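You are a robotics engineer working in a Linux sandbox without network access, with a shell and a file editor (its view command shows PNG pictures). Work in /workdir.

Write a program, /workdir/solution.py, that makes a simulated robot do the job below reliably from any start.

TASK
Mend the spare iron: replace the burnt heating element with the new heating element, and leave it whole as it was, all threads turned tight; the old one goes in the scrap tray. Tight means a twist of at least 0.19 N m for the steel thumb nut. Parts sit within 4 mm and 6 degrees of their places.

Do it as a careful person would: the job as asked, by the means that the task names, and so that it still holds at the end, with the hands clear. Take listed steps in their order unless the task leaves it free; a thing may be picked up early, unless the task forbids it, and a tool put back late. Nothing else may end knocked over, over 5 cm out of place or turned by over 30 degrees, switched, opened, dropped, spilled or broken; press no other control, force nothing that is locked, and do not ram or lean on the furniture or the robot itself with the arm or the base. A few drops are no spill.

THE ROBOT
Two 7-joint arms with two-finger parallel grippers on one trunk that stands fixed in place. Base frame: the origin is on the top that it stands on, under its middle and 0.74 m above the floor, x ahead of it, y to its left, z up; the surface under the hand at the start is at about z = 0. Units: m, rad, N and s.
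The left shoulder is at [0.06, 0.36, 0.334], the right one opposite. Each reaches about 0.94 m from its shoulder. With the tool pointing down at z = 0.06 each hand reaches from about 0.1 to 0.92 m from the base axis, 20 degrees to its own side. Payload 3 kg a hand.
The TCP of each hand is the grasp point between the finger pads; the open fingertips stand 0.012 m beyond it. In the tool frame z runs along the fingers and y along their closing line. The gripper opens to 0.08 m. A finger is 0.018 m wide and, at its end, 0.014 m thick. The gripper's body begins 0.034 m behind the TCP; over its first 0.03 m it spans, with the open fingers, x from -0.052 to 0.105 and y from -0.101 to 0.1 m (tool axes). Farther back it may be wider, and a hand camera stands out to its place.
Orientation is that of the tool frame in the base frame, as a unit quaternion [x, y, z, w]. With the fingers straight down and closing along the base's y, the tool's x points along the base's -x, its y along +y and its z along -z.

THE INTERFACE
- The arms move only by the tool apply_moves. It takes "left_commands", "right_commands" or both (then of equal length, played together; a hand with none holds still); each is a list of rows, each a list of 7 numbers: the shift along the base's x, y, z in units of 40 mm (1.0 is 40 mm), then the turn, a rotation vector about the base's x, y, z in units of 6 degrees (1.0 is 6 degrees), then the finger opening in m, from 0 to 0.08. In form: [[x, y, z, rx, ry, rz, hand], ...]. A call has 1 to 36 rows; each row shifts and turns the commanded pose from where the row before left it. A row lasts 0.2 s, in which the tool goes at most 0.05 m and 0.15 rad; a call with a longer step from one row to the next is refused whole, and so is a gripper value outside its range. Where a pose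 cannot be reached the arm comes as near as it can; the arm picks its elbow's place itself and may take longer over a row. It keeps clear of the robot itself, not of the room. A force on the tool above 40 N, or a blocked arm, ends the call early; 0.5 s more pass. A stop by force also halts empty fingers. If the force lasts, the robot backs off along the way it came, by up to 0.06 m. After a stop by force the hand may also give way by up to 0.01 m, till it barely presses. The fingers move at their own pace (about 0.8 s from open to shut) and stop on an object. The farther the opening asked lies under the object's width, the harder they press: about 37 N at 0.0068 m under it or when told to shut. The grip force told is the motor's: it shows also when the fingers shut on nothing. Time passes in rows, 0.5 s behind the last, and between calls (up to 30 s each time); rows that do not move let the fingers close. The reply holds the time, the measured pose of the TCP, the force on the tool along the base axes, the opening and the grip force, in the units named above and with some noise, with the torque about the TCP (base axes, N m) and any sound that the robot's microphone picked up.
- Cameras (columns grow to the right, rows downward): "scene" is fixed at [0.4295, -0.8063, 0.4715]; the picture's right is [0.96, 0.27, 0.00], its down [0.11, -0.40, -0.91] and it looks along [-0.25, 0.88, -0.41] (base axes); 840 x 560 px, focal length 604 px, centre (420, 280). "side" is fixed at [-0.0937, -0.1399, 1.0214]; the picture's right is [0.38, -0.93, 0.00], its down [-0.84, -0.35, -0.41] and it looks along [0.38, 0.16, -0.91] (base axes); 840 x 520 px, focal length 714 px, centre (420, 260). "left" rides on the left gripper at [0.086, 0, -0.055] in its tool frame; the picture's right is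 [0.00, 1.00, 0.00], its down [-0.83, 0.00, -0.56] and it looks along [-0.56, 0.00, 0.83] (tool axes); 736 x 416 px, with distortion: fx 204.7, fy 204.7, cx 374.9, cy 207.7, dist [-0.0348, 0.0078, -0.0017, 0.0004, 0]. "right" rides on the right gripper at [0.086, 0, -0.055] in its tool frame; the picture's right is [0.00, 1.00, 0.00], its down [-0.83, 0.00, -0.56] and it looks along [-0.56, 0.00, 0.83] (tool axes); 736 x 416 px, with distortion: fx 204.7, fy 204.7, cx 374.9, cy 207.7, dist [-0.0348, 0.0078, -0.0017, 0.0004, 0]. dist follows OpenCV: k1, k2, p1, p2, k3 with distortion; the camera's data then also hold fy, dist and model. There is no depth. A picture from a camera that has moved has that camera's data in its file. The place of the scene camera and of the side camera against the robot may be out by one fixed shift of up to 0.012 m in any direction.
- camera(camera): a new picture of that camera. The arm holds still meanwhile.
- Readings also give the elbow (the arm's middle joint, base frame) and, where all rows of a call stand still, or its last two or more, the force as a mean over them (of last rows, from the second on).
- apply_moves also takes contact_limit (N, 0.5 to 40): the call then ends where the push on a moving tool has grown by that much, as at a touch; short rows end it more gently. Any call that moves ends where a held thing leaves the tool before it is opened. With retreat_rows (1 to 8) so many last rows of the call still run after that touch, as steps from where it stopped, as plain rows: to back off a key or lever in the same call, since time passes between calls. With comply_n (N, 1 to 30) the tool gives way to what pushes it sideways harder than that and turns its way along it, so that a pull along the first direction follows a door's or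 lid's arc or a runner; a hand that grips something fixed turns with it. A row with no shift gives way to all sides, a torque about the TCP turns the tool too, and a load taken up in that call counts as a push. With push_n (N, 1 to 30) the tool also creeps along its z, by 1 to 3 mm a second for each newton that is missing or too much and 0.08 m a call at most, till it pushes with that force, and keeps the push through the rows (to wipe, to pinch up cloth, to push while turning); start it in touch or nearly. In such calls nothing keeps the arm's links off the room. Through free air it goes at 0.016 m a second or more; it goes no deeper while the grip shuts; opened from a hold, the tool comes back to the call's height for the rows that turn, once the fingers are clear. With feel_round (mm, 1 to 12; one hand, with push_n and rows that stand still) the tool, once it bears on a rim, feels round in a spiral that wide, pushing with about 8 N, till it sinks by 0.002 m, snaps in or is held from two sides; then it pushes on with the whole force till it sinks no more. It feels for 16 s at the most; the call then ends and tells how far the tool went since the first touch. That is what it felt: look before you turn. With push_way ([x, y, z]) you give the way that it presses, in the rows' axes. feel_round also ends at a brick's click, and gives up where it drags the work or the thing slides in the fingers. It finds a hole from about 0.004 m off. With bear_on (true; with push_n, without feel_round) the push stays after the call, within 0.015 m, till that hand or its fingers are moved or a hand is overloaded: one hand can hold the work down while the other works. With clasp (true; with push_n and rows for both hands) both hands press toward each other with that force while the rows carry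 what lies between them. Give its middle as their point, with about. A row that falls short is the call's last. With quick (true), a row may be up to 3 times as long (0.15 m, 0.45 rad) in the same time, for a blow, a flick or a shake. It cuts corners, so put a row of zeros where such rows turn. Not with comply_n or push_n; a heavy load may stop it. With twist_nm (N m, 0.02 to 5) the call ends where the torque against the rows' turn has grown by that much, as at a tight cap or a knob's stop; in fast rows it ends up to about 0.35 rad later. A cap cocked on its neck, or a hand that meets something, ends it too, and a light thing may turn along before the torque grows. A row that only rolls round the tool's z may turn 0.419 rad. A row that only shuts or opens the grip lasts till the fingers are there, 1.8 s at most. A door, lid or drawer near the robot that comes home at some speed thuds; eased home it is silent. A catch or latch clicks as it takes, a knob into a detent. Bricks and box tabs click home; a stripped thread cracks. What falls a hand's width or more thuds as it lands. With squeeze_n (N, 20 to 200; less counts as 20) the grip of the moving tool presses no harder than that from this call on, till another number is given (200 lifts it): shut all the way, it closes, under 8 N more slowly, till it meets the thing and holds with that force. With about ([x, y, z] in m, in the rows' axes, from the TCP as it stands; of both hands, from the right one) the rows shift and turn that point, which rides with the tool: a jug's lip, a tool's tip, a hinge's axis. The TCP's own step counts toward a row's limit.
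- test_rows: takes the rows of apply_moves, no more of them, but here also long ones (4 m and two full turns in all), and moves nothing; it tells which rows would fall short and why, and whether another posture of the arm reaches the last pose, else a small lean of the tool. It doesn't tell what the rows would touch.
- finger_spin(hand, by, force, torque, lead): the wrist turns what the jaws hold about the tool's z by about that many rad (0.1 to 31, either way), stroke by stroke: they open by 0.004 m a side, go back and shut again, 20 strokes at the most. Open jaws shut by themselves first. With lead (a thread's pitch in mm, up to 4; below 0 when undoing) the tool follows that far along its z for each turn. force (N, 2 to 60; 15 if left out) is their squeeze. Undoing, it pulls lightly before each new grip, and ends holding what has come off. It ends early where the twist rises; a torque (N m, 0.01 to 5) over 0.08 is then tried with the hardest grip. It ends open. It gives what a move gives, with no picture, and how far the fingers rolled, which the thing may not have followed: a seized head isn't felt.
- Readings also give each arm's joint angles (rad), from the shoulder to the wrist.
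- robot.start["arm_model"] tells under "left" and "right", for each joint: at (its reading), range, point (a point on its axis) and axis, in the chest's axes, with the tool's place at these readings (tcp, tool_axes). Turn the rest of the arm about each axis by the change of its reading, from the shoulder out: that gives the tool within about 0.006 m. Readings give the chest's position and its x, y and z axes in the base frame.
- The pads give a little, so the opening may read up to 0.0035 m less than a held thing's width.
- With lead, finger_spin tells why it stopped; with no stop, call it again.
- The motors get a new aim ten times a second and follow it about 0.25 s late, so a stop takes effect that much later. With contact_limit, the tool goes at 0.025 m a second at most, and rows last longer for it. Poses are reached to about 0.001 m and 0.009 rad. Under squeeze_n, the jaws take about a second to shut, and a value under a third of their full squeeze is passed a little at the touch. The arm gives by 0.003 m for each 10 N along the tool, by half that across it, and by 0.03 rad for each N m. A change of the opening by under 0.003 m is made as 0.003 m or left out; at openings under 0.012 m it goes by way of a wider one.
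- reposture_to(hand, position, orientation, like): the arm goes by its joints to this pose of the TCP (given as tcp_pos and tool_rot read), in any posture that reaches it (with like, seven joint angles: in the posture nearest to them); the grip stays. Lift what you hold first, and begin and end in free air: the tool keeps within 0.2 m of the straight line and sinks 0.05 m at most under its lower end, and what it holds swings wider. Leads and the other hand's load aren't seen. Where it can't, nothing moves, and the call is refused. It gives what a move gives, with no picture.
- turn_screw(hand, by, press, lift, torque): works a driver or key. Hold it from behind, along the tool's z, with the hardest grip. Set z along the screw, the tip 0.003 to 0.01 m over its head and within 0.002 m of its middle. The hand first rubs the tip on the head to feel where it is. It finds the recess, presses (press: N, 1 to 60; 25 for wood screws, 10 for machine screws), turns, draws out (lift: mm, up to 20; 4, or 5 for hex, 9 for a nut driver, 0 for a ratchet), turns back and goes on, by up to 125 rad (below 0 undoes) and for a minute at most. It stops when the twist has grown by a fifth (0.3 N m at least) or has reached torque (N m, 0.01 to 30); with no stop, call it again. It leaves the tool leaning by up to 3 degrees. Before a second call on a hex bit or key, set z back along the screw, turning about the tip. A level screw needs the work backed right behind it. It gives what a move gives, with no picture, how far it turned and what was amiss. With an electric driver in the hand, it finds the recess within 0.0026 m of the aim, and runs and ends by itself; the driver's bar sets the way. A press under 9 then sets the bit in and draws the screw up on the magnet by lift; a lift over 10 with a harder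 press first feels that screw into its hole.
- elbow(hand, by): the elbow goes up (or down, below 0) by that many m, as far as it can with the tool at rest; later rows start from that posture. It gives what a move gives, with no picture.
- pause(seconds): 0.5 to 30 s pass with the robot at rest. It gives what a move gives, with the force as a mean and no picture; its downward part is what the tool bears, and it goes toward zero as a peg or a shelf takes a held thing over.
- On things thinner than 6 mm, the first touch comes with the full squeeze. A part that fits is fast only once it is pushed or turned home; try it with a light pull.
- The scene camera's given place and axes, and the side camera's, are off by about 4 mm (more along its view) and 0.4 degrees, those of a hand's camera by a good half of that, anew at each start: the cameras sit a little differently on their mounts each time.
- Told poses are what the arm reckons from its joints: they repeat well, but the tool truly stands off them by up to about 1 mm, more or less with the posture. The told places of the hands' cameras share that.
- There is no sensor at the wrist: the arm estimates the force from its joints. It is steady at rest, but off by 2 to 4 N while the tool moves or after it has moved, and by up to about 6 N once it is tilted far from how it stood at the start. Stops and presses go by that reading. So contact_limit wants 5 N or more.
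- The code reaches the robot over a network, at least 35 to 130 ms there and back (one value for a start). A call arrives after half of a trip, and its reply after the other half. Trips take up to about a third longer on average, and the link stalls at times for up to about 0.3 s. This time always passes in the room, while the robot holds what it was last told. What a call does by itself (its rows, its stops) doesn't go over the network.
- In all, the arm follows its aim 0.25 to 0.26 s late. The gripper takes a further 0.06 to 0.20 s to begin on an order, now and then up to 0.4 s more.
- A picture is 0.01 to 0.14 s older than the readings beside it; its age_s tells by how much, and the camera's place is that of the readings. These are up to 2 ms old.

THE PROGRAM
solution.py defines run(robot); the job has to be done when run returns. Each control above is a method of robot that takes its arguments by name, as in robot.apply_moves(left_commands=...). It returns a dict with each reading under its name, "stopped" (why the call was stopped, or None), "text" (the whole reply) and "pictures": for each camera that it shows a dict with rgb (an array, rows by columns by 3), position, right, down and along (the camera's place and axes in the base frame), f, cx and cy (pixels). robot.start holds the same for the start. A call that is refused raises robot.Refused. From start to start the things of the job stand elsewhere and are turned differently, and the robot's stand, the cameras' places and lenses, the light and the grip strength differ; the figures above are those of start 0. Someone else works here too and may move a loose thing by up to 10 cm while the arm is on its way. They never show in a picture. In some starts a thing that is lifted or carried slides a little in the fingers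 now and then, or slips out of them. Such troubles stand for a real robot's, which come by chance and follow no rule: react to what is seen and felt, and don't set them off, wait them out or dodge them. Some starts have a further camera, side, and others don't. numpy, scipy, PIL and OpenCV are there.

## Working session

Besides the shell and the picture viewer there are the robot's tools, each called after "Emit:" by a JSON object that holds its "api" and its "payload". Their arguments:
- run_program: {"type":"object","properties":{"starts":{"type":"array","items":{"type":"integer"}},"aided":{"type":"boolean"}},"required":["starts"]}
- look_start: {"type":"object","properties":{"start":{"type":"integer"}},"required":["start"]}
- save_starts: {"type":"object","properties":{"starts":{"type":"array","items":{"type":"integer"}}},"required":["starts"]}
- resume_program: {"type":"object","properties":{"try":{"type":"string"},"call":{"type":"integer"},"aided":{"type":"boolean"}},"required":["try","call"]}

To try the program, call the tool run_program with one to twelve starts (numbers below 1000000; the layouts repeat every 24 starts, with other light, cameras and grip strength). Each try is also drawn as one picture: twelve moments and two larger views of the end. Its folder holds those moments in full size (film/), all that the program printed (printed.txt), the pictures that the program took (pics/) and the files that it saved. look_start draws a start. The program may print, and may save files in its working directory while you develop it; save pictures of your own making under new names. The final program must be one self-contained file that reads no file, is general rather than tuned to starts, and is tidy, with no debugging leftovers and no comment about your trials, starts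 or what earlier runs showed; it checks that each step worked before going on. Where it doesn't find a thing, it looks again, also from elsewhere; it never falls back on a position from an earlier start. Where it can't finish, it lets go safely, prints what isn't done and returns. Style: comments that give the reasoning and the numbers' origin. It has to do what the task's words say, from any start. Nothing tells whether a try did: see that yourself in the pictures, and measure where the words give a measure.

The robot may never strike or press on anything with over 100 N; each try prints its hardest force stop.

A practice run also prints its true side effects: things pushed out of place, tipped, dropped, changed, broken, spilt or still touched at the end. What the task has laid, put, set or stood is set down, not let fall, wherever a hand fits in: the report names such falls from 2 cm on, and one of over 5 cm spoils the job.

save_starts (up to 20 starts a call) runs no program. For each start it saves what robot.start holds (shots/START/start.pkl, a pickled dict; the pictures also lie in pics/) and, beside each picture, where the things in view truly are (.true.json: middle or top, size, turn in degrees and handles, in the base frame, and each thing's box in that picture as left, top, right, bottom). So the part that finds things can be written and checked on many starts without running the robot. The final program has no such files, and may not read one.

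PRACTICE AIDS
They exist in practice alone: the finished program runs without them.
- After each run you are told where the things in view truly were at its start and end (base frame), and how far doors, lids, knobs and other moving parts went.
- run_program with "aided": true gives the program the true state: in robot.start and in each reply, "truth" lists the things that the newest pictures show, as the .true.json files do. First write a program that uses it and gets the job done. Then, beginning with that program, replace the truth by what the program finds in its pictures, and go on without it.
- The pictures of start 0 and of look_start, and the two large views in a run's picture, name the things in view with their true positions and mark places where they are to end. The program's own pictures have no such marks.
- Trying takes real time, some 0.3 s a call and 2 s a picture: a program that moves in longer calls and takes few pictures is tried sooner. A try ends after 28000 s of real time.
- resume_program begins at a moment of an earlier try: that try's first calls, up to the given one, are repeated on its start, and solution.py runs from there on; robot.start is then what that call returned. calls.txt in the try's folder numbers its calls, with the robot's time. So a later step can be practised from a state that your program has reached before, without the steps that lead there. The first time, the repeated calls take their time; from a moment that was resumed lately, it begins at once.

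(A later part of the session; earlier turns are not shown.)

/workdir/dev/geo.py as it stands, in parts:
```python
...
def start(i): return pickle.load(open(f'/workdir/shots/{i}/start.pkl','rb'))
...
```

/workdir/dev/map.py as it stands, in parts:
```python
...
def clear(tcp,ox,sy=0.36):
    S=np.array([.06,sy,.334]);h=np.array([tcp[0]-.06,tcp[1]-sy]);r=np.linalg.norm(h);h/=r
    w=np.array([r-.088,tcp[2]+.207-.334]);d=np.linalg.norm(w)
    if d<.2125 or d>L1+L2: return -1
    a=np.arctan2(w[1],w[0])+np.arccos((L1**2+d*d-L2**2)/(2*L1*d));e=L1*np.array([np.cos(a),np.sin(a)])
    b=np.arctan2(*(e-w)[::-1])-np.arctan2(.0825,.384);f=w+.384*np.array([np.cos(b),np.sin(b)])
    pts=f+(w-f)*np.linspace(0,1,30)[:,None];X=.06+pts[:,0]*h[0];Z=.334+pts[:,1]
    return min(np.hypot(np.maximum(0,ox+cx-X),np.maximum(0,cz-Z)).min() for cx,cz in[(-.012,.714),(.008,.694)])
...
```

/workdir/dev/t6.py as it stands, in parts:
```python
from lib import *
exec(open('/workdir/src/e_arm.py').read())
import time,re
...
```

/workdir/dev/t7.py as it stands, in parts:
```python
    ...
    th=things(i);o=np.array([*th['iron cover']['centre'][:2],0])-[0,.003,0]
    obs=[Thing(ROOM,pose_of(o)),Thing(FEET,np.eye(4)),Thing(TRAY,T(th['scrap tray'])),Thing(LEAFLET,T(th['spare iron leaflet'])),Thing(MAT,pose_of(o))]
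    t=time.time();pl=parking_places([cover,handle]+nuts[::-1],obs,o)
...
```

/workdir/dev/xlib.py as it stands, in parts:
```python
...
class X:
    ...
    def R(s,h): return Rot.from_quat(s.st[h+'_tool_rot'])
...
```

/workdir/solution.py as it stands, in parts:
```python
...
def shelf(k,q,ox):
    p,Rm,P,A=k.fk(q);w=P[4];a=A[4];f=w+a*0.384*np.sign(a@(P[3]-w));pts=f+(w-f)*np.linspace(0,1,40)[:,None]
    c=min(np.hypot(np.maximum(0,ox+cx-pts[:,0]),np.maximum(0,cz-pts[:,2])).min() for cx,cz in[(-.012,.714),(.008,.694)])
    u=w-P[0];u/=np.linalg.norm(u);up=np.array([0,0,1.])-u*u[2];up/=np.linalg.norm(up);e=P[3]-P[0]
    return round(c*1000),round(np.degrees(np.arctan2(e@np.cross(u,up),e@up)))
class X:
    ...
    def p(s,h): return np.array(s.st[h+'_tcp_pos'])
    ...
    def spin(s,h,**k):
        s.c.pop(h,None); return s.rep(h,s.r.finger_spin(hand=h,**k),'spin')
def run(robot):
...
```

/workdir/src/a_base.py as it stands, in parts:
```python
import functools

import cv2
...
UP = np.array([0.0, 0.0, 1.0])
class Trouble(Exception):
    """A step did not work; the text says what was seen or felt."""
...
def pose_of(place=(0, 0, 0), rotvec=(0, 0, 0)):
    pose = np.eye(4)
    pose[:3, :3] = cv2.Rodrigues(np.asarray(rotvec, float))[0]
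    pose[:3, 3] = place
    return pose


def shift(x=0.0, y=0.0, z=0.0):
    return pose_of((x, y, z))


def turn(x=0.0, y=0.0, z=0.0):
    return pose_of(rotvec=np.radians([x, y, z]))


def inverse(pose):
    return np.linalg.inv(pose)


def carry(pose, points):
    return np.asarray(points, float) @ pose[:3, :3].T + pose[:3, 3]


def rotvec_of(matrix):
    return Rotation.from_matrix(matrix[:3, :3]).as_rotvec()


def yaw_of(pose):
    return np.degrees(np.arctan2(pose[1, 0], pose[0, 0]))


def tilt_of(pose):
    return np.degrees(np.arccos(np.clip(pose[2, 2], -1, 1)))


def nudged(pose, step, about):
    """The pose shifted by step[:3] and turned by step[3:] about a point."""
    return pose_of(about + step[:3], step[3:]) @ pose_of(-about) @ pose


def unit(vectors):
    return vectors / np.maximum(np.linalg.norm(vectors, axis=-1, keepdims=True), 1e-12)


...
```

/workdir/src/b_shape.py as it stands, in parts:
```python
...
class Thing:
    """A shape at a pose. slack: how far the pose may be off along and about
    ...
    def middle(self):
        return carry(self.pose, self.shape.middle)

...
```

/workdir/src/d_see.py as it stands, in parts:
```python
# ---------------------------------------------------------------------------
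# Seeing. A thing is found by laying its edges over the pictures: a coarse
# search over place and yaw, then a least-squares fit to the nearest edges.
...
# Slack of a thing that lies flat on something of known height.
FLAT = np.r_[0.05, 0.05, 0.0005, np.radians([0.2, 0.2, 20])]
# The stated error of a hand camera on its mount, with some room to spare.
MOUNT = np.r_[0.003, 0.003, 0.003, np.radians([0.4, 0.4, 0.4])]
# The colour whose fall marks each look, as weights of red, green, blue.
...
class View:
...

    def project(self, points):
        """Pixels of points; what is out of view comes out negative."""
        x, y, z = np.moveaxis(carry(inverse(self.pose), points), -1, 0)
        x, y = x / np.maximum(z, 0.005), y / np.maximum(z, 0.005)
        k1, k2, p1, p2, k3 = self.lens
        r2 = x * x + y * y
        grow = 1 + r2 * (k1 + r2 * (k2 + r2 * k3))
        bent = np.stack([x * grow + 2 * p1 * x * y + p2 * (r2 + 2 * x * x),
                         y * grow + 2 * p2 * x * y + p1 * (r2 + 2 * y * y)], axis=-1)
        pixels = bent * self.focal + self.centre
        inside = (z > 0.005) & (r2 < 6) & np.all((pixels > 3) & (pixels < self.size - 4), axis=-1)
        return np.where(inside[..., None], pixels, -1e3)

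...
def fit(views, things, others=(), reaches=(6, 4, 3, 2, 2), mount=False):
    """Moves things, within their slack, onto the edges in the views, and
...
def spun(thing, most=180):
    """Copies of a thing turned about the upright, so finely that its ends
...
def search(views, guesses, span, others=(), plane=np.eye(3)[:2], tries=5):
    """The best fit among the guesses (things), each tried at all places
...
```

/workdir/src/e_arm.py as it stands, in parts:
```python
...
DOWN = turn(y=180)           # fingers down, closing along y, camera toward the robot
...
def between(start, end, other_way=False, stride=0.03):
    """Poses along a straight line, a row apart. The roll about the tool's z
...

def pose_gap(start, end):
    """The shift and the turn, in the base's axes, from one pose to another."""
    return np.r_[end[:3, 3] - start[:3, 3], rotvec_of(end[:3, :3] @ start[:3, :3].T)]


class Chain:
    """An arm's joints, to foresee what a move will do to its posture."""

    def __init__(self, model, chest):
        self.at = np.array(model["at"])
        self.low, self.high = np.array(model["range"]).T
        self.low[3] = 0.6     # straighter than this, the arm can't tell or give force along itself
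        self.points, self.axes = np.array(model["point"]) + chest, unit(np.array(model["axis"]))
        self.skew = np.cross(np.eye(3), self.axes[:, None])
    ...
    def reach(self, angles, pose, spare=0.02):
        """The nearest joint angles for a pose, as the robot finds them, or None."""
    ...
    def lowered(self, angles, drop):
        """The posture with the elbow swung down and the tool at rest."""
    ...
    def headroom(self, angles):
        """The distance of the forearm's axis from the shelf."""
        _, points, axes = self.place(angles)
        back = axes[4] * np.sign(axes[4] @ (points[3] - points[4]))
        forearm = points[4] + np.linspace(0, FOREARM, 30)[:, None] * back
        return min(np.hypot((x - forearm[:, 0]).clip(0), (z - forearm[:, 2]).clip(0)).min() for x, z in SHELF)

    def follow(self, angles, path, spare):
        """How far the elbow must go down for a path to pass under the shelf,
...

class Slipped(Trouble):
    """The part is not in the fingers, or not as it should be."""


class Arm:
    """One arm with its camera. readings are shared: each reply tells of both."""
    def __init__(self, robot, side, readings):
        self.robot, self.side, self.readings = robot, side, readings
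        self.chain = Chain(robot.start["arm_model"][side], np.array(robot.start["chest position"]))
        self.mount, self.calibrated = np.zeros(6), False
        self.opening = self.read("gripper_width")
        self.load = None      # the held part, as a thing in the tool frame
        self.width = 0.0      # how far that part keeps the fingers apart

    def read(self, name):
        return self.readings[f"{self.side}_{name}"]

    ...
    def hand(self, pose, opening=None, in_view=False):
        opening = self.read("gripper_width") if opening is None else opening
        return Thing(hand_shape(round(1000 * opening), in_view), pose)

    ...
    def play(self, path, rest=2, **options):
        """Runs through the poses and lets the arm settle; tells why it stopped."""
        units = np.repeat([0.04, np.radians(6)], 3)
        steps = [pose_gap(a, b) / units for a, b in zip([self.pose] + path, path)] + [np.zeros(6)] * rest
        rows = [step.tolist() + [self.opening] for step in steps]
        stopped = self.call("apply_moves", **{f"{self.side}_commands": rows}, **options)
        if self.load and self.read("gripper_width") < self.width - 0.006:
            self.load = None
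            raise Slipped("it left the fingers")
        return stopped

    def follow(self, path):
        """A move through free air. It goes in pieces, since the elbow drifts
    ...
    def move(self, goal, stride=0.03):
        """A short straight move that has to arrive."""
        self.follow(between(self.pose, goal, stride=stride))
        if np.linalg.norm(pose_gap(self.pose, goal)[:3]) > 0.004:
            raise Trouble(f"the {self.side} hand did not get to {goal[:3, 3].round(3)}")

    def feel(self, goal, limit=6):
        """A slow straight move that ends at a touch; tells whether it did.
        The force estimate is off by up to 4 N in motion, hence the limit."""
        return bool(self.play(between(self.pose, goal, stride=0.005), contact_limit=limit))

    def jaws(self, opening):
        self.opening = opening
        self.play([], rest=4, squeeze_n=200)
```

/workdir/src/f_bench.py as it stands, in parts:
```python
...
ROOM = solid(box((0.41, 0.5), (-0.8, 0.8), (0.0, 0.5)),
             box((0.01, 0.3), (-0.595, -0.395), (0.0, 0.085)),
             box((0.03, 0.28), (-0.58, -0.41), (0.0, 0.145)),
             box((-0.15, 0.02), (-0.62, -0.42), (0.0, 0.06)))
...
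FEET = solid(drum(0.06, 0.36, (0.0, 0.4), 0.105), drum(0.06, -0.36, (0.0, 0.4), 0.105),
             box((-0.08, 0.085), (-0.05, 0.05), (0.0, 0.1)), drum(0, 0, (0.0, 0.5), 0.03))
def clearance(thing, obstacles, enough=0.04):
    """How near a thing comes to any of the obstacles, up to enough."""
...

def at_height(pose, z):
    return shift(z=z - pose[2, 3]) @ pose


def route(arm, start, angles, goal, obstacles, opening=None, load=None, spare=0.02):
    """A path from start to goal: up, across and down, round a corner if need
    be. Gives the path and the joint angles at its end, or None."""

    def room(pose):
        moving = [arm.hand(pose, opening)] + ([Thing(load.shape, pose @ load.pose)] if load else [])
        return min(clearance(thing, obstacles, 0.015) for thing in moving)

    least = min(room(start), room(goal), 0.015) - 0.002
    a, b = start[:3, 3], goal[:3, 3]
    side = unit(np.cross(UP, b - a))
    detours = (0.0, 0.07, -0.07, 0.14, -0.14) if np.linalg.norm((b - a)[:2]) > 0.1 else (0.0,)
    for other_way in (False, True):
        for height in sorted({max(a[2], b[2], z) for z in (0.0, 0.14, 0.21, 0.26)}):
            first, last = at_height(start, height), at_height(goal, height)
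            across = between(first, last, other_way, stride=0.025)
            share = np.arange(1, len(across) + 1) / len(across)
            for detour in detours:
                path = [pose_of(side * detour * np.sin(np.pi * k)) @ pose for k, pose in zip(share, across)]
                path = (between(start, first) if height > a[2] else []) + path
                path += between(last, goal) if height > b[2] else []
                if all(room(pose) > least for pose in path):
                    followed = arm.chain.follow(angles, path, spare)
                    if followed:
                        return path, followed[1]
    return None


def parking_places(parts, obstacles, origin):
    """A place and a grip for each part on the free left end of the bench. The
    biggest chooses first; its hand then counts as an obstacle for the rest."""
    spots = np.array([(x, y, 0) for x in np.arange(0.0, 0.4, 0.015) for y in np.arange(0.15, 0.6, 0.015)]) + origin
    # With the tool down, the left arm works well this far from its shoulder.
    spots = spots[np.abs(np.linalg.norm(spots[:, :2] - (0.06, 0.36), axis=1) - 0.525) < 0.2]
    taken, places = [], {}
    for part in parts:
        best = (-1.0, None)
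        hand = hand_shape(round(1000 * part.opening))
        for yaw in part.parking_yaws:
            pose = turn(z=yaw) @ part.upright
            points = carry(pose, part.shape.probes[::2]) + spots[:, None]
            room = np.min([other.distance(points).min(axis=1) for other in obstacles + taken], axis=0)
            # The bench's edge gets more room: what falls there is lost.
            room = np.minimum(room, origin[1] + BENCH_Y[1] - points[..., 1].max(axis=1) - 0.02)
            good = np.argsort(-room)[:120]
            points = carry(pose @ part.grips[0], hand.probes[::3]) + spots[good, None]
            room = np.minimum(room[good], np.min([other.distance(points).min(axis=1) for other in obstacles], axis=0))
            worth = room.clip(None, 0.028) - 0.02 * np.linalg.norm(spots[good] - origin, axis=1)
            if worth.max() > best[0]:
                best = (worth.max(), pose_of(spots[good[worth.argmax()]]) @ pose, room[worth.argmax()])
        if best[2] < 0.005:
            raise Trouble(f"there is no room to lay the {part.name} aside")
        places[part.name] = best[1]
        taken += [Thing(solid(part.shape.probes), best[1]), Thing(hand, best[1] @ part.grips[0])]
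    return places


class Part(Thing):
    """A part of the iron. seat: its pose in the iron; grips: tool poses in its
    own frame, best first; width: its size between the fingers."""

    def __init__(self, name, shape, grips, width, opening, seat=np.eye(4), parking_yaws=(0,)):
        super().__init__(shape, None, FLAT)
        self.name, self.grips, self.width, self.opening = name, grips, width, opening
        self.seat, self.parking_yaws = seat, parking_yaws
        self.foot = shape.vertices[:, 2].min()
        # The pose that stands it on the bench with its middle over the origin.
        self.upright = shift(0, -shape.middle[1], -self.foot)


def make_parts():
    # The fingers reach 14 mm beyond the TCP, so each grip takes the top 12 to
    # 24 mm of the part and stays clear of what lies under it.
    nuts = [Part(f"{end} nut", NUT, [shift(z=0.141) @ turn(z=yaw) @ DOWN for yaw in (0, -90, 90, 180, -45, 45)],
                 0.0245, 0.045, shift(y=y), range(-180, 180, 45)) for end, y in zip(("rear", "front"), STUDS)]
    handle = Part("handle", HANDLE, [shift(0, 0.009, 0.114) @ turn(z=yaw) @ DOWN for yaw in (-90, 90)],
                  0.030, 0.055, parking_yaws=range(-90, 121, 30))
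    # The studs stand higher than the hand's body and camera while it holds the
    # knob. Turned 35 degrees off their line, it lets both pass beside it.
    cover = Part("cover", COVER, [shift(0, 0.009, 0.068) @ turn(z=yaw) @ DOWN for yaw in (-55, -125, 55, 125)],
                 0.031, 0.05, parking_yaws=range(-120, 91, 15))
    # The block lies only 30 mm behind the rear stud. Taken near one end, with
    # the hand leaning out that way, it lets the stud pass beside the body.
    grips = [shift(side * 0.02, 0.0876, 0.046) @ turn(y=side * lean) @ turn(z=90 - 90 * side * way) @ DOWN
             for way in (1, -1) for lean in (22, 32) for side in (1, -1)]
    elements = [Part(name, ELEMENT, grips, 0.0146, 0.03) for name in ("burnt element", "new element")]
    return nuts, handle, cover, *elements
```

View /workdir/dev/a.jpg

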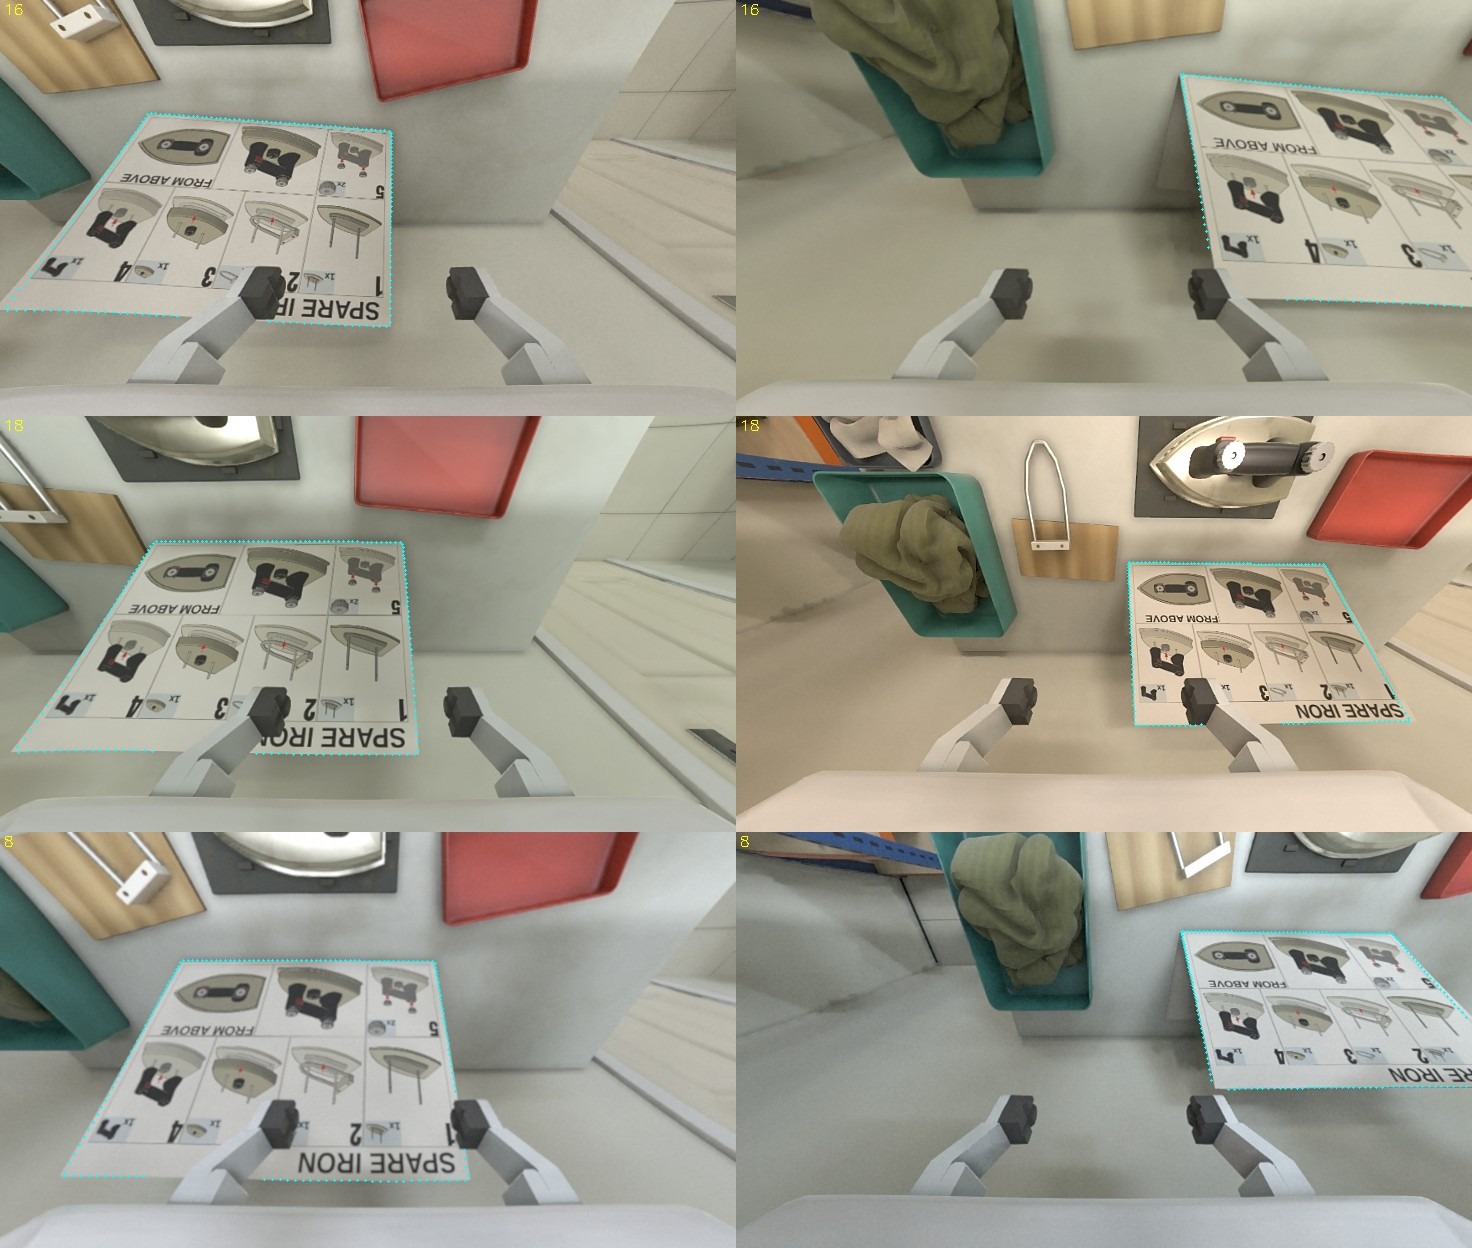

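```bash
cd /workdir
python3 - <<'E'
s=open('src/d_see.py').read()
s=s.replace("MOUNT = np.r_[0.003, 0.003, 0.003, np.radians([0.4, 0.4, 0.4])]","MOUNT = np.r_[0.003, 0.003, 0.004, np.radians([0.5, 0.5, 0.5])]")
s=s.replace("FLAT = np.r_[0.05, 0.05, 0.0005, np.radians([0.2, 0.2, 20])]","FLAT = np.r_[0.05, 0.05, 0.0002, np.radians([0.1, 0.1, 20])]")
s=s.replace('''    def project(self, points):''','''    def from_tool(self):
        """The same view in the tool frame, for what the hand holds."""
        view = copy.copy(self)
        view.told, view.hand = inverse(self.hand.pose) @ self.told, Thing(self.hand.shape, np.eye(4))
        return view

    def project(self, points):''')
open('src/d_see.py','w').write(s)
s=open('src/a_base.py').read()
s=s.replace("import functools\n","import copy\nimport functools\n")
s=s.replace('''def unit(vectors):''','''def pose_gap(start, end):
    """The shift and the turn, in the base's axes, from one pose to another."""
    return np.r_[end[:3, 3] - start[:3, 3], rotvec_of(end[:3, :3] @ start[:3, :3].T)]


def at_height(pose, z):
    return shift(z=z - pose[2, 3]) @ pose


def unit(vectors):''')
open('src/a_base.py','w').write(s)
s=open('src/e_arm.py').read()
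i=s.index('def pose_gap');j=s.index('class Chain')
s=s[:i]+s[j:]
s=s.replace('''    def feel(self, goal, limit=6):
        """A slow straight move that ends at a touch; tells whether it did.
        The force estimate is off by up to 4 N in motion, hence the limit."""
        return bool(self.play(between(self.pose, goal, stride=0.005), contact_limit=limit))
''','''    def feel(self, goal, stride=0.005):
        """A slow straight move that ends at a touch; tells whether it did.
        The force estimate is off by up to 4 N in motion, hence 6 N."""
        return bool(self.play(between(self.pose, goal, stride=stride), contact_limit=6))
''')
s=s.replace('''class Slipped(Trouble):
    """The part is not in the fingers, or not as it should be."""
''','''class Astray(Trouble):
    """A thing is not where it was thought to be, and has to be looked for."""

    def __init__(self, thing, sign):
        super().__init__(f"the {thing.name} {sign}")
        self.thing = thing
''')
s=s.replace('''        self.load = None      # the held part, as a thing in the tool frame
        self.width = 0.0      # how far that part keeps the fingers apart
''','''        self.part = None      # the part in the fingers ...
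        self.load = None      # ... and the same as a thing in the tool frame
''')
s=s.replace('''        if self.load and self.read("gripper_width") < self.width - 0.006:
            self.load = None
            raise Slipped("it left the fingers")
        return stopped
''','''        if self.part:
            self.part.pose = self.pose @ self.load.pose
            # The pads give by up to 3.5 mm; any narrower, and they are empty.
            if self.read("gripper_width") < self.part.width - 0.006:
                raise Astray(self.forget(), "is not in the fingers")
        return stopped

    def forget(self):
        part, self.part, self.load = self.part, None, None
        return part
''')
open('src/e_arm.py','w').write(s)

s=open('src/f_bench.py').read()
i=s.index('def at_height');j=s.index('def parking_places')
s=s[:i]+'''def route(arm, start, angles, goal, obstacles, opening=None, load=None, spare=0.02):
    """A path from start to goal: up, across and down, round a corner if need
    be. Gives the path and the joint angles at its end, or None."""

    def room(pose):
        moving = [arm.hand(pose, opening)] + ([Thing(load.shape, pose @ load.pose)] if load else [])
        return min(clearance(thing, obstacles, 0.015) for thing in moving)

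    # Straight up and down, the hand is sure to a millimetre. Going across, it
    # cuts corners, and needs 12 mm.
    least = min(room(start), room(goal), 0.003) - 0.001
    a, b = start[:3, 3], goal[:3, 3]
    side = unit(np.cross(UP, b - a))
    detours = (0.0, 0.07, -0.07, 0.14, -0.14) if np.linalg.norm((b - a)[:2]) > 0.1 else (0.0,)
    for other_way in (False, True):
        for height in sorted({max(a[2], b[2], z) for z in (0.0, 0.1, 0.14, 0.18, 0.22, 0.26)}):
            first, last = at_height(start, height), at_height(goal, height)
            up, down = (between(p, q) if p[2, 3] != q[2, 3] else [] for p, q in ((start, first), (last, goal)))
            if min(room(first), room(last)) < 0.012 or any(room(pose) < least for pose in up + down):
                continue
            straight = between(first, last, other_way, stride=0.025)
            share = np.arange(1, len(straight) + 1) / len(straight)
            for detour in detours:
                across = [pose_of(side * detour * np.sin(np.pi * k)) @ pose for k, pose in zip(share, straight)]
                if all(room(pose) >= 0.012 for pose in across):
                    # A row at rest keeps each corner sharp.
                    path = up + up[-1:] + across + across[-1:] * bool(down) + down
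                    followed = arm.chain.follow(angles, path, spare)
                    if followed:
                        return path, followed[1]
    return None


'''+s[j:]
i=s.index('class Part(Thing)')
s=s[:i]+'''class Part(Thing):
    """A thing of the job. sure: the match from which it counts as seen.
    grips: tool poses in its own frame, best first; width: its size between the
    fingers; seat: its pose in the iron; entry: how far over its seat it first
    meets the sole or the studs; play: how far off it may then be."""

    def __init__(self, name, shape, sure, slack=FLAT, grips=(), width=0.0, seat=np.eye(4), entry=0.0,
                 play=0.002, parking_yaws=(0,)):
        super().__init__(shape, None, slack)
        self.name, self.sure, self.grips, self.width = name, sure, grips, width
        self.seat, self.entry, self.play, self.parking_yaws = seat, entry, play, parking_yaws
        self.opening = width + 0.018
        self.foot = shape.vertices[:, 2].min()
        # The pose that stands it on the bench with its middle over the origin.
        self.upright = shift(0, -shape.middle[1], -self.foot)


def make_parts():
    # The fingers reach 14 mm beyond the TCP, so each grip takes the top 12 to
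    # 24 mm of the part and stays clear of what lies under it.
    grips = [shift(z=0.141) @ turn(z=yaw) @ DOWN for yaw in (0, -90, 90, 180, -45, 45)]
    nuts = [Part(f"{end} nut", NUT, 0.35, FLAT * [1, 1, 1, 1, 1, 1e-3], grips, 0.0245, shift(y=y), 0.015, 0.0007,
                 range(-180, 180, 45)) for end, y in zip(("rear", "front"), STUDS)]
    grips = [shift(0, 0.009, 0.114) @ turn(z=yaw) @ DOWN for yaw in (-90, 90)]
    handle = Part("handle", HANDLE, 0.35, FLAT, grips, 0.030, entry=0.089, parking_yaws=range(-90, 121, 30))
    # The studs stand higher than the hand's body and camera while it holds the
    # knob. Turned 35 degrees off their line, it lets both pass beside it.
    grips = [shift(0, 0.009, 0.068) @ turn(z=yaw) @ DOWN for yaw in (-55, -125, 55, 125)]
    cover = Part("cover", COVER, 0.35, FLAT, grips, 0.031, entry=0.092, parking_yaws=range(-120, 91, 15))
    # The block lies only 30 mm behind the rear stud. Taken near one end, with
    # the hand leaning out that way, it lets the stud pass beside the body.
    grips = [shift(side * 0.02, 0.0876, 0.046) @ turn(y=side * lean) @ turn(z=90 - 90 * side * way) @ DOWN
             for way in (1, -1) for lean in (22, 32) for side in (1, -1)]
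    # An element may lie aslant, with one end on the spare part board.
    aslant = np.r_[0.05, 0.05, 0.004, np.radians([4, 4, 20])]
    elements = [Part(f"{age} element", ELEMENT, 0.35, aslant, grips, 0.0146, entry=0.012) for age in ("burnt", "new")]
    return nuts, handle, cover, *elements
'''
open('src/f_bench.py','w').write(s)
E
cat > src/g_job.py <<'E'


# ---------------------------------------------------------------------------
# The job.
# ---------------------------------------------------------------------------

REST = {"left": shift(0.26, 0.6, 0.3) @ turn(z=60) @ DOWN, "right": shift(0.2, -0.64, 0.3) @ turn(z=-60) @ DOWN}
THREAD = 0.006     # a nut takes the thread this far over its seat; the pitch is 1 mm
# What can slide between the pads, in the tool's axes: along and about x, y and z.
IN_HAND = np.r_[0.004, 0.0005, 0.004, np.radians([1.5, 8, 3])]


def misfit(part, pose):
    """How far any point of a part is from where it would be at a pose."""
    if part.shape is NUT:     # round, and the same either way up
        ends = part.shape.middle + np.outer((-0.012, 0.012), UP)
        here, there = carry(part.pose, ends), carry(pose, ends)
        return min(np.linalg.norm(here - there[::way], axis=1).max() for way in (1, -1))
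    return np.linalg.norm(carry(part.pose, part.shape.probes) - carry(pose, part.shape.probes), axis=1).max()


class Job:
    def __init__(self, robot):
        self.start, readings = robot.start, dict(robot.start)
        self.left, self.right = (Arm(robot, side, readings) for side in ("left", "right"))
        self.nuts, self.handle, self.cover, self.burnt, self.new = make_parts()
        self.parts = [*self.nuts, self.handle, self.cover, self.burnt, self.new]
        self.mat, self.sole = Part("mat", MAT, 0.35), Part("sole", SOLE, 0.3)
        self.tray, self.leaflet = Part("scrap tray", TRAY, 0.35), Part("leaflet", LEAFLET, 0.35)
        self.bench = Thing(ROOM, None)

    def things(self, *apart):
        """All that is known to stand in the way, of the hand or of its sight."""
        things = [self.bench, self.mat, self.sole, self.tray, self.leaflet, *self.parts]
        return [Thing(FEET, np.eye(4))] + [t for t in things if t.pose is not None and t not in apart]

    def seated(self):
        return [p for p in self.parts if p.pose is not None and misfit(p, self.sole.pose @ p.seat) < 0.008]

    # -- Moving about --------------------------------------------------------

    def way_to(self, arm, goal):
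        return route(arm, arm.pose, arm.angles, goal, self.things(arm.part), load=arm.load)

    def travel(self, arm, goal):
        found = self.way_to(arm, goal)
        if not found:
            raise Trouble(f"the {arm.side} hand has no clear way to {goal[:3, 3].round(3)}")
        arm.follow(found[0])

    def wake(self, arm):
        """Only one arm is over the bench at a time."""
        other = self.right if arm is self.left else self.left
        if np.linalg.norm(pose_gap(other.pose, REST[other.side])[:3]) > 0.05:
            self.travel(other, REST[other.side])
        if not arm.calibrated and self.sole.pose is not None:
            self.calibrate(arm)

    # -- Looking -------------------------------------------------------------

    def outlooks(self, arm, point):
        """Pictures of a point: first from where the hand is, then from all round."""
        yield arm.view()
        for yaw in (0, -70, 70, -140, 140):
            for back in (0.0, 0.08, 0.16):
                found = self.way_to(arm, shift(*point[:2], 0.25) @ turn(z=yaw) @ shift(x=-back) @ DOWN)
                if found:
                    arm.follow(found[0])
                    yield arm.view()
                    break

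    def find(self, arm, thing, span, most=180, earlier=()):
        """Looks for a thing within span and most degrees of its pose."""
        guesses = spun(thing, most)
        for view in self.outlooks(arm, thing.middle):
            found = search([*earlier, view], guesses, span, self.things(thing))
            if found.match > thing.sure + 0.1:
                thing.pose = found.pose
                return
        raise Trouble(f"the {thing.name} is nowhere to be seen")

    def track(self, thing, views):
        """Refits a thing to the views. The newest has to bear it out alone."""
        others = self.things(thing)
        check = Thing(thing.shape, thing.pose, thing.slack)
        fit(views[-1:], [check], others)
        if check.seen < 40:
            return
        if check.match < thing.sure or misfit(thing, check.pose) > 0.01:
            raise Astray(thing, "is not where it was")
        thing.pose = check.pose
        if len(views) > 1:
            fit(views, [thing], others, reaches=(3, 2, 2))

    def round_views(self, arm, yaws):
        """Pictures of the iron from several sides, from just over the nuts."""
        views = []
        for yaw in yaws:
            self.travel(arm, shift(*self.sole.pose[:2, 3], 0.19) @ turn(z=yaw) @ DOWN)
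            views.append(arm.view())
        return views

    def calibrate(self, arm):
        """Turning the hand over the iron tells the camera's error on its mount
        from the iron's place: the first turns with the hand, the second stays."""
        views = self.round_views(arm, (0, -90, -180) if arm is self.left else (0, -90, 90))
        iron = [self.mat, self.sole] + [p for p in self.seated() if p is not self.burnt]
        fit(views, [self.mat], self.things(self.mat), reaches=(12, 9, 6, 4, 3), mount=True)
        for thing in iron[1:]:
            thing.pose = self.mat.pose @ thing.seat
        fit(views, iron, reaches=(4, 3, 2, 2), mount=True)
        if self.mat.match < 0.5:
            raise Trouble(f"the {arm.side} camera's pictures of the mat don't agree")
        arm.calibrated = True

    def survey(self):
        left = self.left
        first = left.view(self.start["pictures"]["left"])
        # Back and down first: that takes the forearms away from the shelf.
        for arm in (left, self.right):
            arm.move(at_height(shift(x=-0.07) @ arm.pose, 0.29))
        self.wake(left)
        self.travel(left, shift(0.29, -0.05, 0.27) @ DOWN)
        self.mat.pose = shift(0.3, -0.05)
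        self.find(left, self.mat, 0.18, 90)
        # The mat looks the same both ways round; the cover's outline does not.
        view = left.view()
        ways = [Thing(COVER, self.mat.pose @ turn(z=yaw), FLAT) for yaw in (0, 180)]
        for way in ways:
            fit([view], [way], [Thing(HANDLE, way.pose)])
        self.mat.pose = self.mat.pose @ turn(z=0 if ways[0].match > ways[1].match else 180)
        for thing in (self.sole, *self.nuts, self.handle, self.cover, self.burnt):
            thing.pose = self.mat.pose @ thing.seat
        self.bench.pose = pose_of(self.mat.pose[:3, 3])
        self.calibrate(left)
        self.burnt.pose = self.sole.pose
        self.travel(left, self.bench.pose @ shift(z=0.26) @ DOWN)
        # The leaflet stands behind the mat, the tray to its left, the spare to its right.
        self.leaflet.pose = self.bench.pose @ shift(x=0.28)
        self.find(left, self.leaflet, 0.18, 15, [first])
        self.tray.pose = self.bench.pose @ shift(0.05, 0.3)
        self.find(left, self.tray, 0.15, 90)
        self.travel(left, self.bench.pose @ shift(0.02, -0.2, 0.24) @ turn(z=-30) @ DOWN)
        self.new.pose = self.bench.pose @ shift(0.05, -0.26, 0.008) @ self.new.upright
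        self.find(left, self.new, 0.16)

    # -- Taking and putting --------------------------------------------------

    def rise(self, part, pose):
        """How far a part at a pose has to rise before it can go sideways."""
        on_iron = np.linalg.norm((carry(pose, part.shape.middle) - self.sole.middle)[:2]) < 0.07
        return max(STUD_TOP + 0.018 - carry(pose, part.shape.vertices)[:, 2].min(), 0.03) if on_iron else 0.05

    def hand_room(self, part, pose, grip):
        """The least room of the open hand on its way down to a part."""
        obstacles = [t for t in self.things(part) if t is not self.tray or part is not self.burnt]
        hands = [self.left.hand(shift(z=z) @ pose @ grip, part.opening)
                 for z in np.arange(0, self.rise(part, pose), 0.025)]
        lowest = carry(hands[0].pose, hands[0].shape.vertices)[:, 2].min()
        return min([lowest + 0.008] + [clearance(hand, obstacles, 0.008) for hand in hands])

    def plan(self, part, base, seats):
        """An arm, a grip and a seat with which the part can be both taken and put."""
        options = []
        for grip in part.grips:
            taking = self.hand_room(part, part.pose, grip)
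            if taking > 0.002:
                options += [(min(taking, self.hand_room(part, base.pose @ seat, grip)), grip, seat) for seat in seats]
        options = sorted((o for o in options if o[0] > 0.002), key=lambda o: -o[0])
        obstacles = self.things(part)
        for spare in (0.12, 0.03):     # rad to each joint's limit
            for arm in (self.left, self.right):
                for _, grip, seat in options:
                    pose, angles, load = arm.pose, arm.angles, None
                    for place in (part.pose, base.pose @ seat):
                        low, high = place @ grip, shift(z=self.rise(part, place)) @ place @ grip
                        found = route(arm, pose, angles, high, obstacles, part.opening, load, spare)
                        found = found and arm.chain.follow(found[1], between(high, low) + between(low, high), spare)
                        if not found:
                            break
                        pose, angles, load = high, found[1], Thing(part.shape, inverse(grip))
                    else:
                        return arm, grip, seat
        raise Trouble(f"neither hand can take the {part.name} where it lies")

    def reach_round(self, arm, part, grip):
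        """Brings the open fingers round a part, looking at each stage of the way."""
        self.wake(arm)
        arm.jaws(part.opening)
        self.travel(arm, shift(z=0.09) @ part.pose @ grip)
        views = [arm.view()]
        self.track(part, views)
        arm.move(shift(z=0.04) @ part.pose @ grip)
        views.append(arm.view())
        self.track(part, views)
        arm.move(shift(z=0.03) @ part.pose @ grip)
        if arm.feel(part.pose @ grip):
            raise Astray(part, "is in the fingers' way")
        self.track(part, views + [arm.view()])
        if np.linalg.norm(pose_gap(arm.pose, part.pose @ grip)[:3]) > 0.0005:
            arm.move(part.pose @ grip)

    def lift(self, arm, part, grip):
        """Shuts the fingers on a part and lifts it clear."""
        arm.part, arm.load = part, Thing(part.shape, inverse(grip), IN_HAND * (part.slack > 0.001) + IN_HAND * 0.1, np.zeros(3))
        arm.jaws(0.0)
        arm.move(shift(z=self.rise(part, part.pose)) @ arm.pose, stride=0.012)
        self.weigh(arm)

    def weigh(self, arm):
        """Looks at how the part sits in the fingers; gives the picture."""
        view = arm.view()
        load = Thing(arm.load.shape, arm.load.pose, IN_HAND, np.zeros(3))
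        fit([view.from_tool()], [load])
        if load.match < arm.part.sure:
            raise Trouble(f"the {arm.part.name} can't be made out in the fingers")
        arm.load = load
        arm.part.pose = arm.pose @ load.pose
        return view

    def put(self, arm, base, seat):
        """Carries the held part to a seat on a base, and lets go once it rests there."""
        part = arm.part
        entry = part.entry - seat[2, 3] if base is self.sole else 0.0

        def aim(height, aside=(0, 0)):
            return shift(z=height) @ base.pose @ seat @ inverse(arm.load.pose) @ shift(*aside)

        high = self.rise(part, base.pose @ seat)
        self.travel(arm, aim(high))
        # A miss is most likely along the camera's line of sight, the tool's x.
        for aside in part.play * np.array([(0, 0), (1, 0), (-1, 0), (0, 1), (0, -1), (2, 0), (-2, 0)]):
            view = self.weigh(arm)
            if base is not self.bench:
                self.track(base, [view])
            arm.move(aim(high, aside))
            if not arm.feel(aim(entry + 0.005, aside)) and not arm.feel(aim(max(entry - 0.005, 0), aside), 0.0015):
                arm.feel(aim(-0.0015, aside), 0.004)
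            self.weigh(arm)
            if misfit(part, base.pose @ seat) < 0.0045:
                arm.forget()
                arm.jaws(part.opening)
                arm.move(shift(z=0.04) @ arm.pose)
                part.pose = base.pose @ seat
                self.track(part, [arm.view()])
                return
            arm.move(at_height(arm.pose, aim(high)[2, 3]), stride=0.012)
        raise Trouble(f"the {part.name} does not go home")

    def bring(self, part, base, seats):
        arm, grip, seat = self.plan(part, base, seats)
        self.reach_round(arm, part, grip)
        self.lift(arm, part, grip)
        self.put(arm, base, seat)

    # -- The steps -----------------------------------------------------------

    def unscrew(self, nut, seats):
        arm, grip, seat = self.plan(nut, self.bench, seats)
        self.reach_round(arm, nut, grip)
        for _ in range(6):
            stopped = arm.call("finger_spin", hand=arm.side, by=-25, lead=-1, torque=0.6) or ""
            if "come off" in stopped:
                nut.pose = arm.pose @ inverse(grip)
                self.lift(arm, nut, grip)
                self.put(arm, self.bench, seat)
                return
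        raise Trouble(f"the {nut.name} does not come off")

    def tighten(self, nut):
        arm = self.left
        self.reach_round(arm, nut, inverse(nut.pose) @ shift(z=-0.04) @ arm.pose)
        for _ in range(5):
            stopped = arm.call("finger_spin", hand=arm.side, by=31, lead=1, torque=0.25) or ""
            if "twist" in stopped:
                break
        arm.jaws(nut.opening)
        arm.move(shift(z=0.04) @ arm.pose)
        nut.pose = self.sole.pose @ nut.seat
        self.track(nut, [arm.view()])

    def locate_sole(self):
        self.wake(self.left)
        self.track(self.sole, self.round_views(self.left, (-90, 0)))

    def mend(self):
        self.survey()
        aside = [self.cover, self.handle, *self.nuts[::-1]]
        places = parking_places(aside, self.things(*self.parts), self.bench.pose[:3, 3])
        parked = {part: [inverse(self.bench.pose) @ places[part.name]] for part in aside}
        for nut in self.nuts:
            self.unscrew(nut, parked[nut])
        for part in (self.handle, self.cover):
            self.bring(part, self.bench, parked[part])
        self.bring(self.burnt, self.tray,
                   [turn(z=yaw) @ shift(0, -0.012, 0.004) @ self.burnt.upright for yaw in (0, 180)])
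        for part in (self.new, self.cover, self.handle):
            self.locate_sole()
            self.bring(part, self.sole, [part.seat])
        for nut in self.nuts[::-1]:
            self.locate_sole()
            self.bring(nut, self.sole, [shift(z=THREAD) @ nut.seat @ turn(z=yaw) for yaw in (0, -90, 90, 180)])
            self.tighten(nut)
        self.travel(self.left, REST["left"])


def run(robot):
    try:
        Job(robot).mend()
    except Trouble as trouble:
        print(f"Not done: {trouble}")
E
cat > dev/wrap.py <<'E'


# ======================= development wrapper ===============================
import pickle, time, sys, traceback
NAMES = {'rear nut': 'steel thumb nut', 'front nut': 'steel thumb nut', 'handle': 'iron handle', 'cover': 'iron cover',
         'burnt element': 'burnt heating element', 'new element': 'heating element', 'sole': 'spare iron sole',
         'mat': 'repair mat', 'scrap tray': 'scrap tray', 'leaflet': 'spare iron leaflet'}
STD = ('hardest', 'stops so', 't:', 'left_', 'right_', 'chest', 'left joints', 'right joints', 'truth', 'taken', 'stopped')


class Logged:
    def __init__(s, robot, keep=True):
        s.r, s.start, s.Refused, s.log, s.truth, s.t, s.keep = robot, robot.start, robot.Refused, [], [], 0, keep
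        s.pics = 0

    def __getattr__(s, name):
        def call(**k):
            r = getattr(s.r, name)(**k)
            c = {a: b for a, b in r.items() if a != 'pictures'}
            if r.get('pictures'):
                c['pictures'] = {h: {a: b for a, b in p.items() if a != 'rgb'} for h, p in r['pictures'].items()}
                s.pics += 1
            s.log.append((name, k, c))
            s.truth = r.get('truth', s.truth) if r.get('pictures') else s.truth
            s.t = r.get('t', s.t)
            ex = [l for l in r['text'].split('\n') if l and not l.startswith(STD)]
            if r['stopped'] or ex or name not in ('apply_moves', 'camera'):
                h = k.get('hand') or ('left' if 'left_commands' in k else 'right')
                say(f"   {name} {({a: b for a, b in k.items() if 'commands' not in a})} p={r.get(h + '_tcp_pos')} F={r.get(h + '_contact_force')} w={r.get(h + '_gripper_width')} STOP={(r['stopped'] or '')[:70]} {' | '.join(ex)[:200]}")
            return r
        return call

    def save(s):
        if s.keep:
            pickle.dump((s.start, s.log, STATES), open('log.pkl', 'wb'))


ROBOT = JOB = None
STATES = []
CPU0 = time.process_time()


def say(text):
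    print(f"[{len(ROBOT.log)} p{ROBOT.pics} {ROBOT.t:.0f}s] {text}", flush=True)


def vs_truth(part, pose=None):
    pose = part.pose if pose is None else pose
    mid = carry(pose, part.shape.middle)
    c = [t for t in ROBOT.truth if t['name'] == NAMES.get(part.name)]
    text = f"at {np.round(mid * 1000, 1).tolist()} yaw {yaw_of(pose):.1f} tilt {tilt_of(pose):.1f}"
    if c:
        t = min(c, key=lambda t: np.linalg.norm(t['centre'] - mid))
        text += f" ERR {np.round((mid - t['centre']) * 1000, 1).tolist()}"
        if part.shape is not NUT:
            text += f" {(yaw_of(pose) - t['yaw'] - 90 + 180) % 360 - 180:.1f}"
        text += f" Ttilt {t['tilt']}" if t['tilt'] else ''
    return text


def state():
    j = JOB
    return dict(call=len(ROBOT.log), mounts=[(a.mount.tolist(), a.calibrated, a.opening) for a in (j.left, j.right)],
                poses=[None if t.pose is None else t.pose.tolist() for t in (j.bench, j.mat, j.sole, j.tray, j.leaflet, *j.parts)])


def hook(owner, name, before=None, after=None):
    get = owner.get if isinstance(owner, dict) else lambda n: getattr(owner, n, None)
    plain = get(name)
    if plain is None:
        return

    def wrapped(*a, **k):
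        if before:
            before(*a, **k)
        t0 = time.process_time()
        try:
            out = plain(*a, **k)
        except Trouble as e:
            if not getattr(e, 'told', 0):
                e.told = 1
                say(f"!! {name}: {type(e).__name__} {e}")
            raise
        if after:
            after(out, time.process_time() - t0, *a, **k)
        return out
    if isinstance(owner, dict):
        owner[name] = wrapped
    else:
        setattr(owner, name, wrapped)


FITS = []
G = globals()
hook(G, 'fit', after=lambda o, dt, v, th, *a, **k: FITS.append((v, [(t.shape, t.pose, t.match, t.seen) for t in th])) or FITS.__delitem__(slice(0, -20)))
hook(G, 'search', after=lambda o, dt, v, g, span, *a, **k: say(f"   search span {span} n {len(g)} cpu {dt:.1f} match {o.match:.2f} seen {o.seen:.0f} at {np.round(o.middle * 1000).tolist()} yaw {yaw_of(o.pose):.0f} tilt {tilt_of(o.pose):.0f}"))
hook(Job, 'find', after=lambda o, dt, j, arm, t, *a, **k: say(f"found {t.name} {vs_truth(t)}"))


def last_single():
    for v, th in FITS[::-1]:
        if len(v) == 1:
            return f"m {th[0][2]:.2f} s {th[0][3]:.0f}"


hook(Job, 'track', after=lambda o, dt, j, t, v, *a, **k: say(f"  track {t.name} n{len(v)} {last_single()} {vs_truth(t)}"))
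hook(Job, 'weigh', after=lambda o, dt, j, arm, *a, **k: arm.part and say(f"  weigh {arm.part.name} m {arm.load.match:.2f} s {arm.load.seen:.0f} w {arm.read('gripper_width')} slid {slid(arm)} {vs_truth(arm.part)}"))


def slid(arm):
    d = min((arm.load.pose @ g for g in arm.part.grips), key=lambda d: np.linalg.norm(rotvec_of(d)) + np.linalg.norm(d[:3, 3]))
    return f"{np.round(d[:3, 3] * 1000, 1).tolist()} {np.round(np.degrees(rotvec_of(d)), 1).tolist()}"


hook(Job, 'calibrate', after=lambda o, dt, j, arm: say(f"calibrated {arm.side} {np.round(arm.mount[:3] * 1000, 1)} {np.round(np.degrees(arm.mount[3:]), 2)} " + ' '.join(f"{t.name} {t.match:.2f}" for t in (j.mat, j.sole, *j.parts)) + ' mat ' + vs_truth(j.mat) + ' sole ' + vs_truth(j.sole)))
hook(Job, 'plan', after=lambda o, dt, j, part, *a, **k: say(f"plan {part.name} cpu {dt:.1f} {o[0].side} grip {[i for i, g in enumerate(part.grips) if g is o[1]]}"))
for _name in ('unscrew', 'tighten', 'bring', 'locate_sole'):
    def _before(j, *a, _name=_name, **k):
        STATES.append((_name, getattr(a[0], 'name', '') if a else '', state()))
        say(f"== {_name} {getattr(a[0], 'name', '') if a else ''} cpu {time.process_time() - CPU0:.0f}")
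        ROBOT.save()
    hook(Job, _name, before=_before)
hook(Job, '__init__', after=lambda o, dt, j, r: G.__setitem__('JOB', j))
plain_run = run


def run(robot, keep=True):
    global ROBOT
    ROBOT = Logged(robot, keep)
    t0 = time.time()
    try:
        plain_run(ROBOT)
    except Exception:
        traceback.print_exc(file=sys.stdout)
    say(f"END last fit {FITS and [(round(m, 2), round(s)) for _, _, m, s in FITS[-1][1]]} cpu {time.process_time() - CPU0:.0f} real {time.time() - t0:.0f}")
    ROBOT.save()
E
cat > dev/build.sh <<'E'
# dev/build.sh final | dev [extra.py]
cd /workdir
cat src/[a-z]_*.py > solution.py
if [ "$1" = dev ]; then cat dev/wrap.py $2 >> solution.py; fi
python3 -m py_compile solution.py && wc -l solution.py
E
sh dev/build.sh dev
```

```text
1274 solution.py
```

```bash
cd /workdir/dev && cat > dry.py <<'E'
import sys,glob,time,traceback
sys.path.insert(0,'/workdir/dev')
from geo import start,things
exec(''.join(open(f).read() for f in sorted(glob.glob('/workdir/src/[a-z]_*.py'))),globals())
T=lambda t:pose_of((*t['centre'][:2],0))@turn(z=t['yaw']+90)
class Fake:
    class Refused(Exception):pass
    def __init__(s,i):
        s.start=start(i);s.st={k:v for k,v in s.start.items() if k not in('pictures','arm_model')}
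        s.ch={h:Chain(s.start['arm_model'][h],np.array(s.start['chest position'])) for h in('left','right')}
        s.q={h:np.array(s.st[h+'_joint angles']) for h in s.ch}; s.rows=0;s.n=0;s.head=1;s.spins=0;s.el=0
        for h in s.ch: s.upd(h)
    def upd(s,h):
        P=s.ch[h].place(s.q[h])[0];s.st[h+'_tcp_pos']=P[:3,3].tolist();s.st[h+'_tool_rot']=Rotation.from_matrix(P[:3,:3]).as_quat().tolist();s.st[h+'_joint angles']=s.q[h].tolist()
        s.st['stopped']=None;return dict(s.st)
    def apply_moves(s,**k):
        h='left' if 'left_commands' in k else 'right';rows=k[h+'_commands'];assert 0<len(rows)<=36,len(rows)
        P=s.ch[h].place(s.q[h])[0];s.n+=1
        for r in rows:
            r=np.array(r);d=np.r_[r[:3]*.04,np.radians(r[3:6]*6)];assert np.linalg.norm(d[:3])<=.05 and np.linalg.norm(d[3:])<=.15,d
            P=nudged(P,d,P[:3,3]);q=s.ch[h].reach(s.q[h],P,0.0);s.rows+=1
            if q is None: print('    short',h,P[:3,3].round(3),round(yaw_of(P)),s.q[h].round(2));break
            s.q[h]=q
            if s.n>2:s.head=min(s.head,s.ch[h].headroom(q))
        s.st[h+'_gripper_width']=max(rows[-1][6],max([a.part.width for a in(s.job.left,s.job.right) if a.part and a.side==h]+[0]))
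        return s.upd(h)
    def elbow(s,hand,by): s.el+=1;s.q[hand]=s.ch[hand].lowered(s.q[hand],-by);return s.upd(hand)
    def finger_spin(s,hand,by,**k):
        r=s.upd(hand);r['stopped']='it has come off' if by<0 else 'the twist';return r
    def camera(s,camera): return {'pictures':{camera:s.start['pictures'][camera]}}
def dry(i,seed=None,verbose=False):
    th=things(i);R=Fake(i);j=R.job=Job(R)
    tr={'mat':pose_of(np.array([*th['iron cover']['centre'][:2],0])-[0,.003,0]),'scrap tray':T(th['scrap tray']),'leaflet':T(th['spare iron leaflet']),
        'new element':T(th['heating element'])@shift(z=0.008)@j.new.upright}
    def find(arm,thing,*a,**k): thing.pose=tr[thing.name]
    j.find=find;j.track=lambda *a,**k:None;j.weigh=lambda arm:None
    def ffit(views,ths,*a,**k):
        for t in ths:t.match=0.9-abs(yaw_of(t.pose))/1000
    globals()['fit']=ffit
    plan=j.plan;out=[]
    def p(part,*a,**k):
        t=time.time();r=plan(part,*a,**k);out.append(f"{part.name[0]}:{r[0].side[0]}{[n for n,g in enumerate(part.grips) if g is r[1]][0]}"+(f"({time.time()-t:.0f}s)" if time.time()-t>3 else ''));return r
    j.plan=p;t=time.time()
    try: j.mend();res='ok'
    except Trouble as e:
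        res='FAIL '+str(e)
        if verbose: traceback.print_exc()
    print(i,' '.join(out),res,f'cpu {time.time()-t:.0f} calls {R.n} rows {R.rows} elbows {R.el} head {R.head*1000:.0f}',flush=True)
    return j
if __name__=='__main__':
    for i in map(int,sys.argv[1:]): dry(i,verbose=len(sys.argv)==2)
E
export OMP_NUM_THREADS=1 OPENBLAS_NUM_THREADS=1; timeout 500 python3 dry.py 0
```

```text
0 r:l1 f:l0 h:l1 c:l3 b:l1 n:l1 c:l3 h:l1 f:l0 r:l1(6s) ok cpu 29 calls 211 rows 1727 elbows 7 head 77
```

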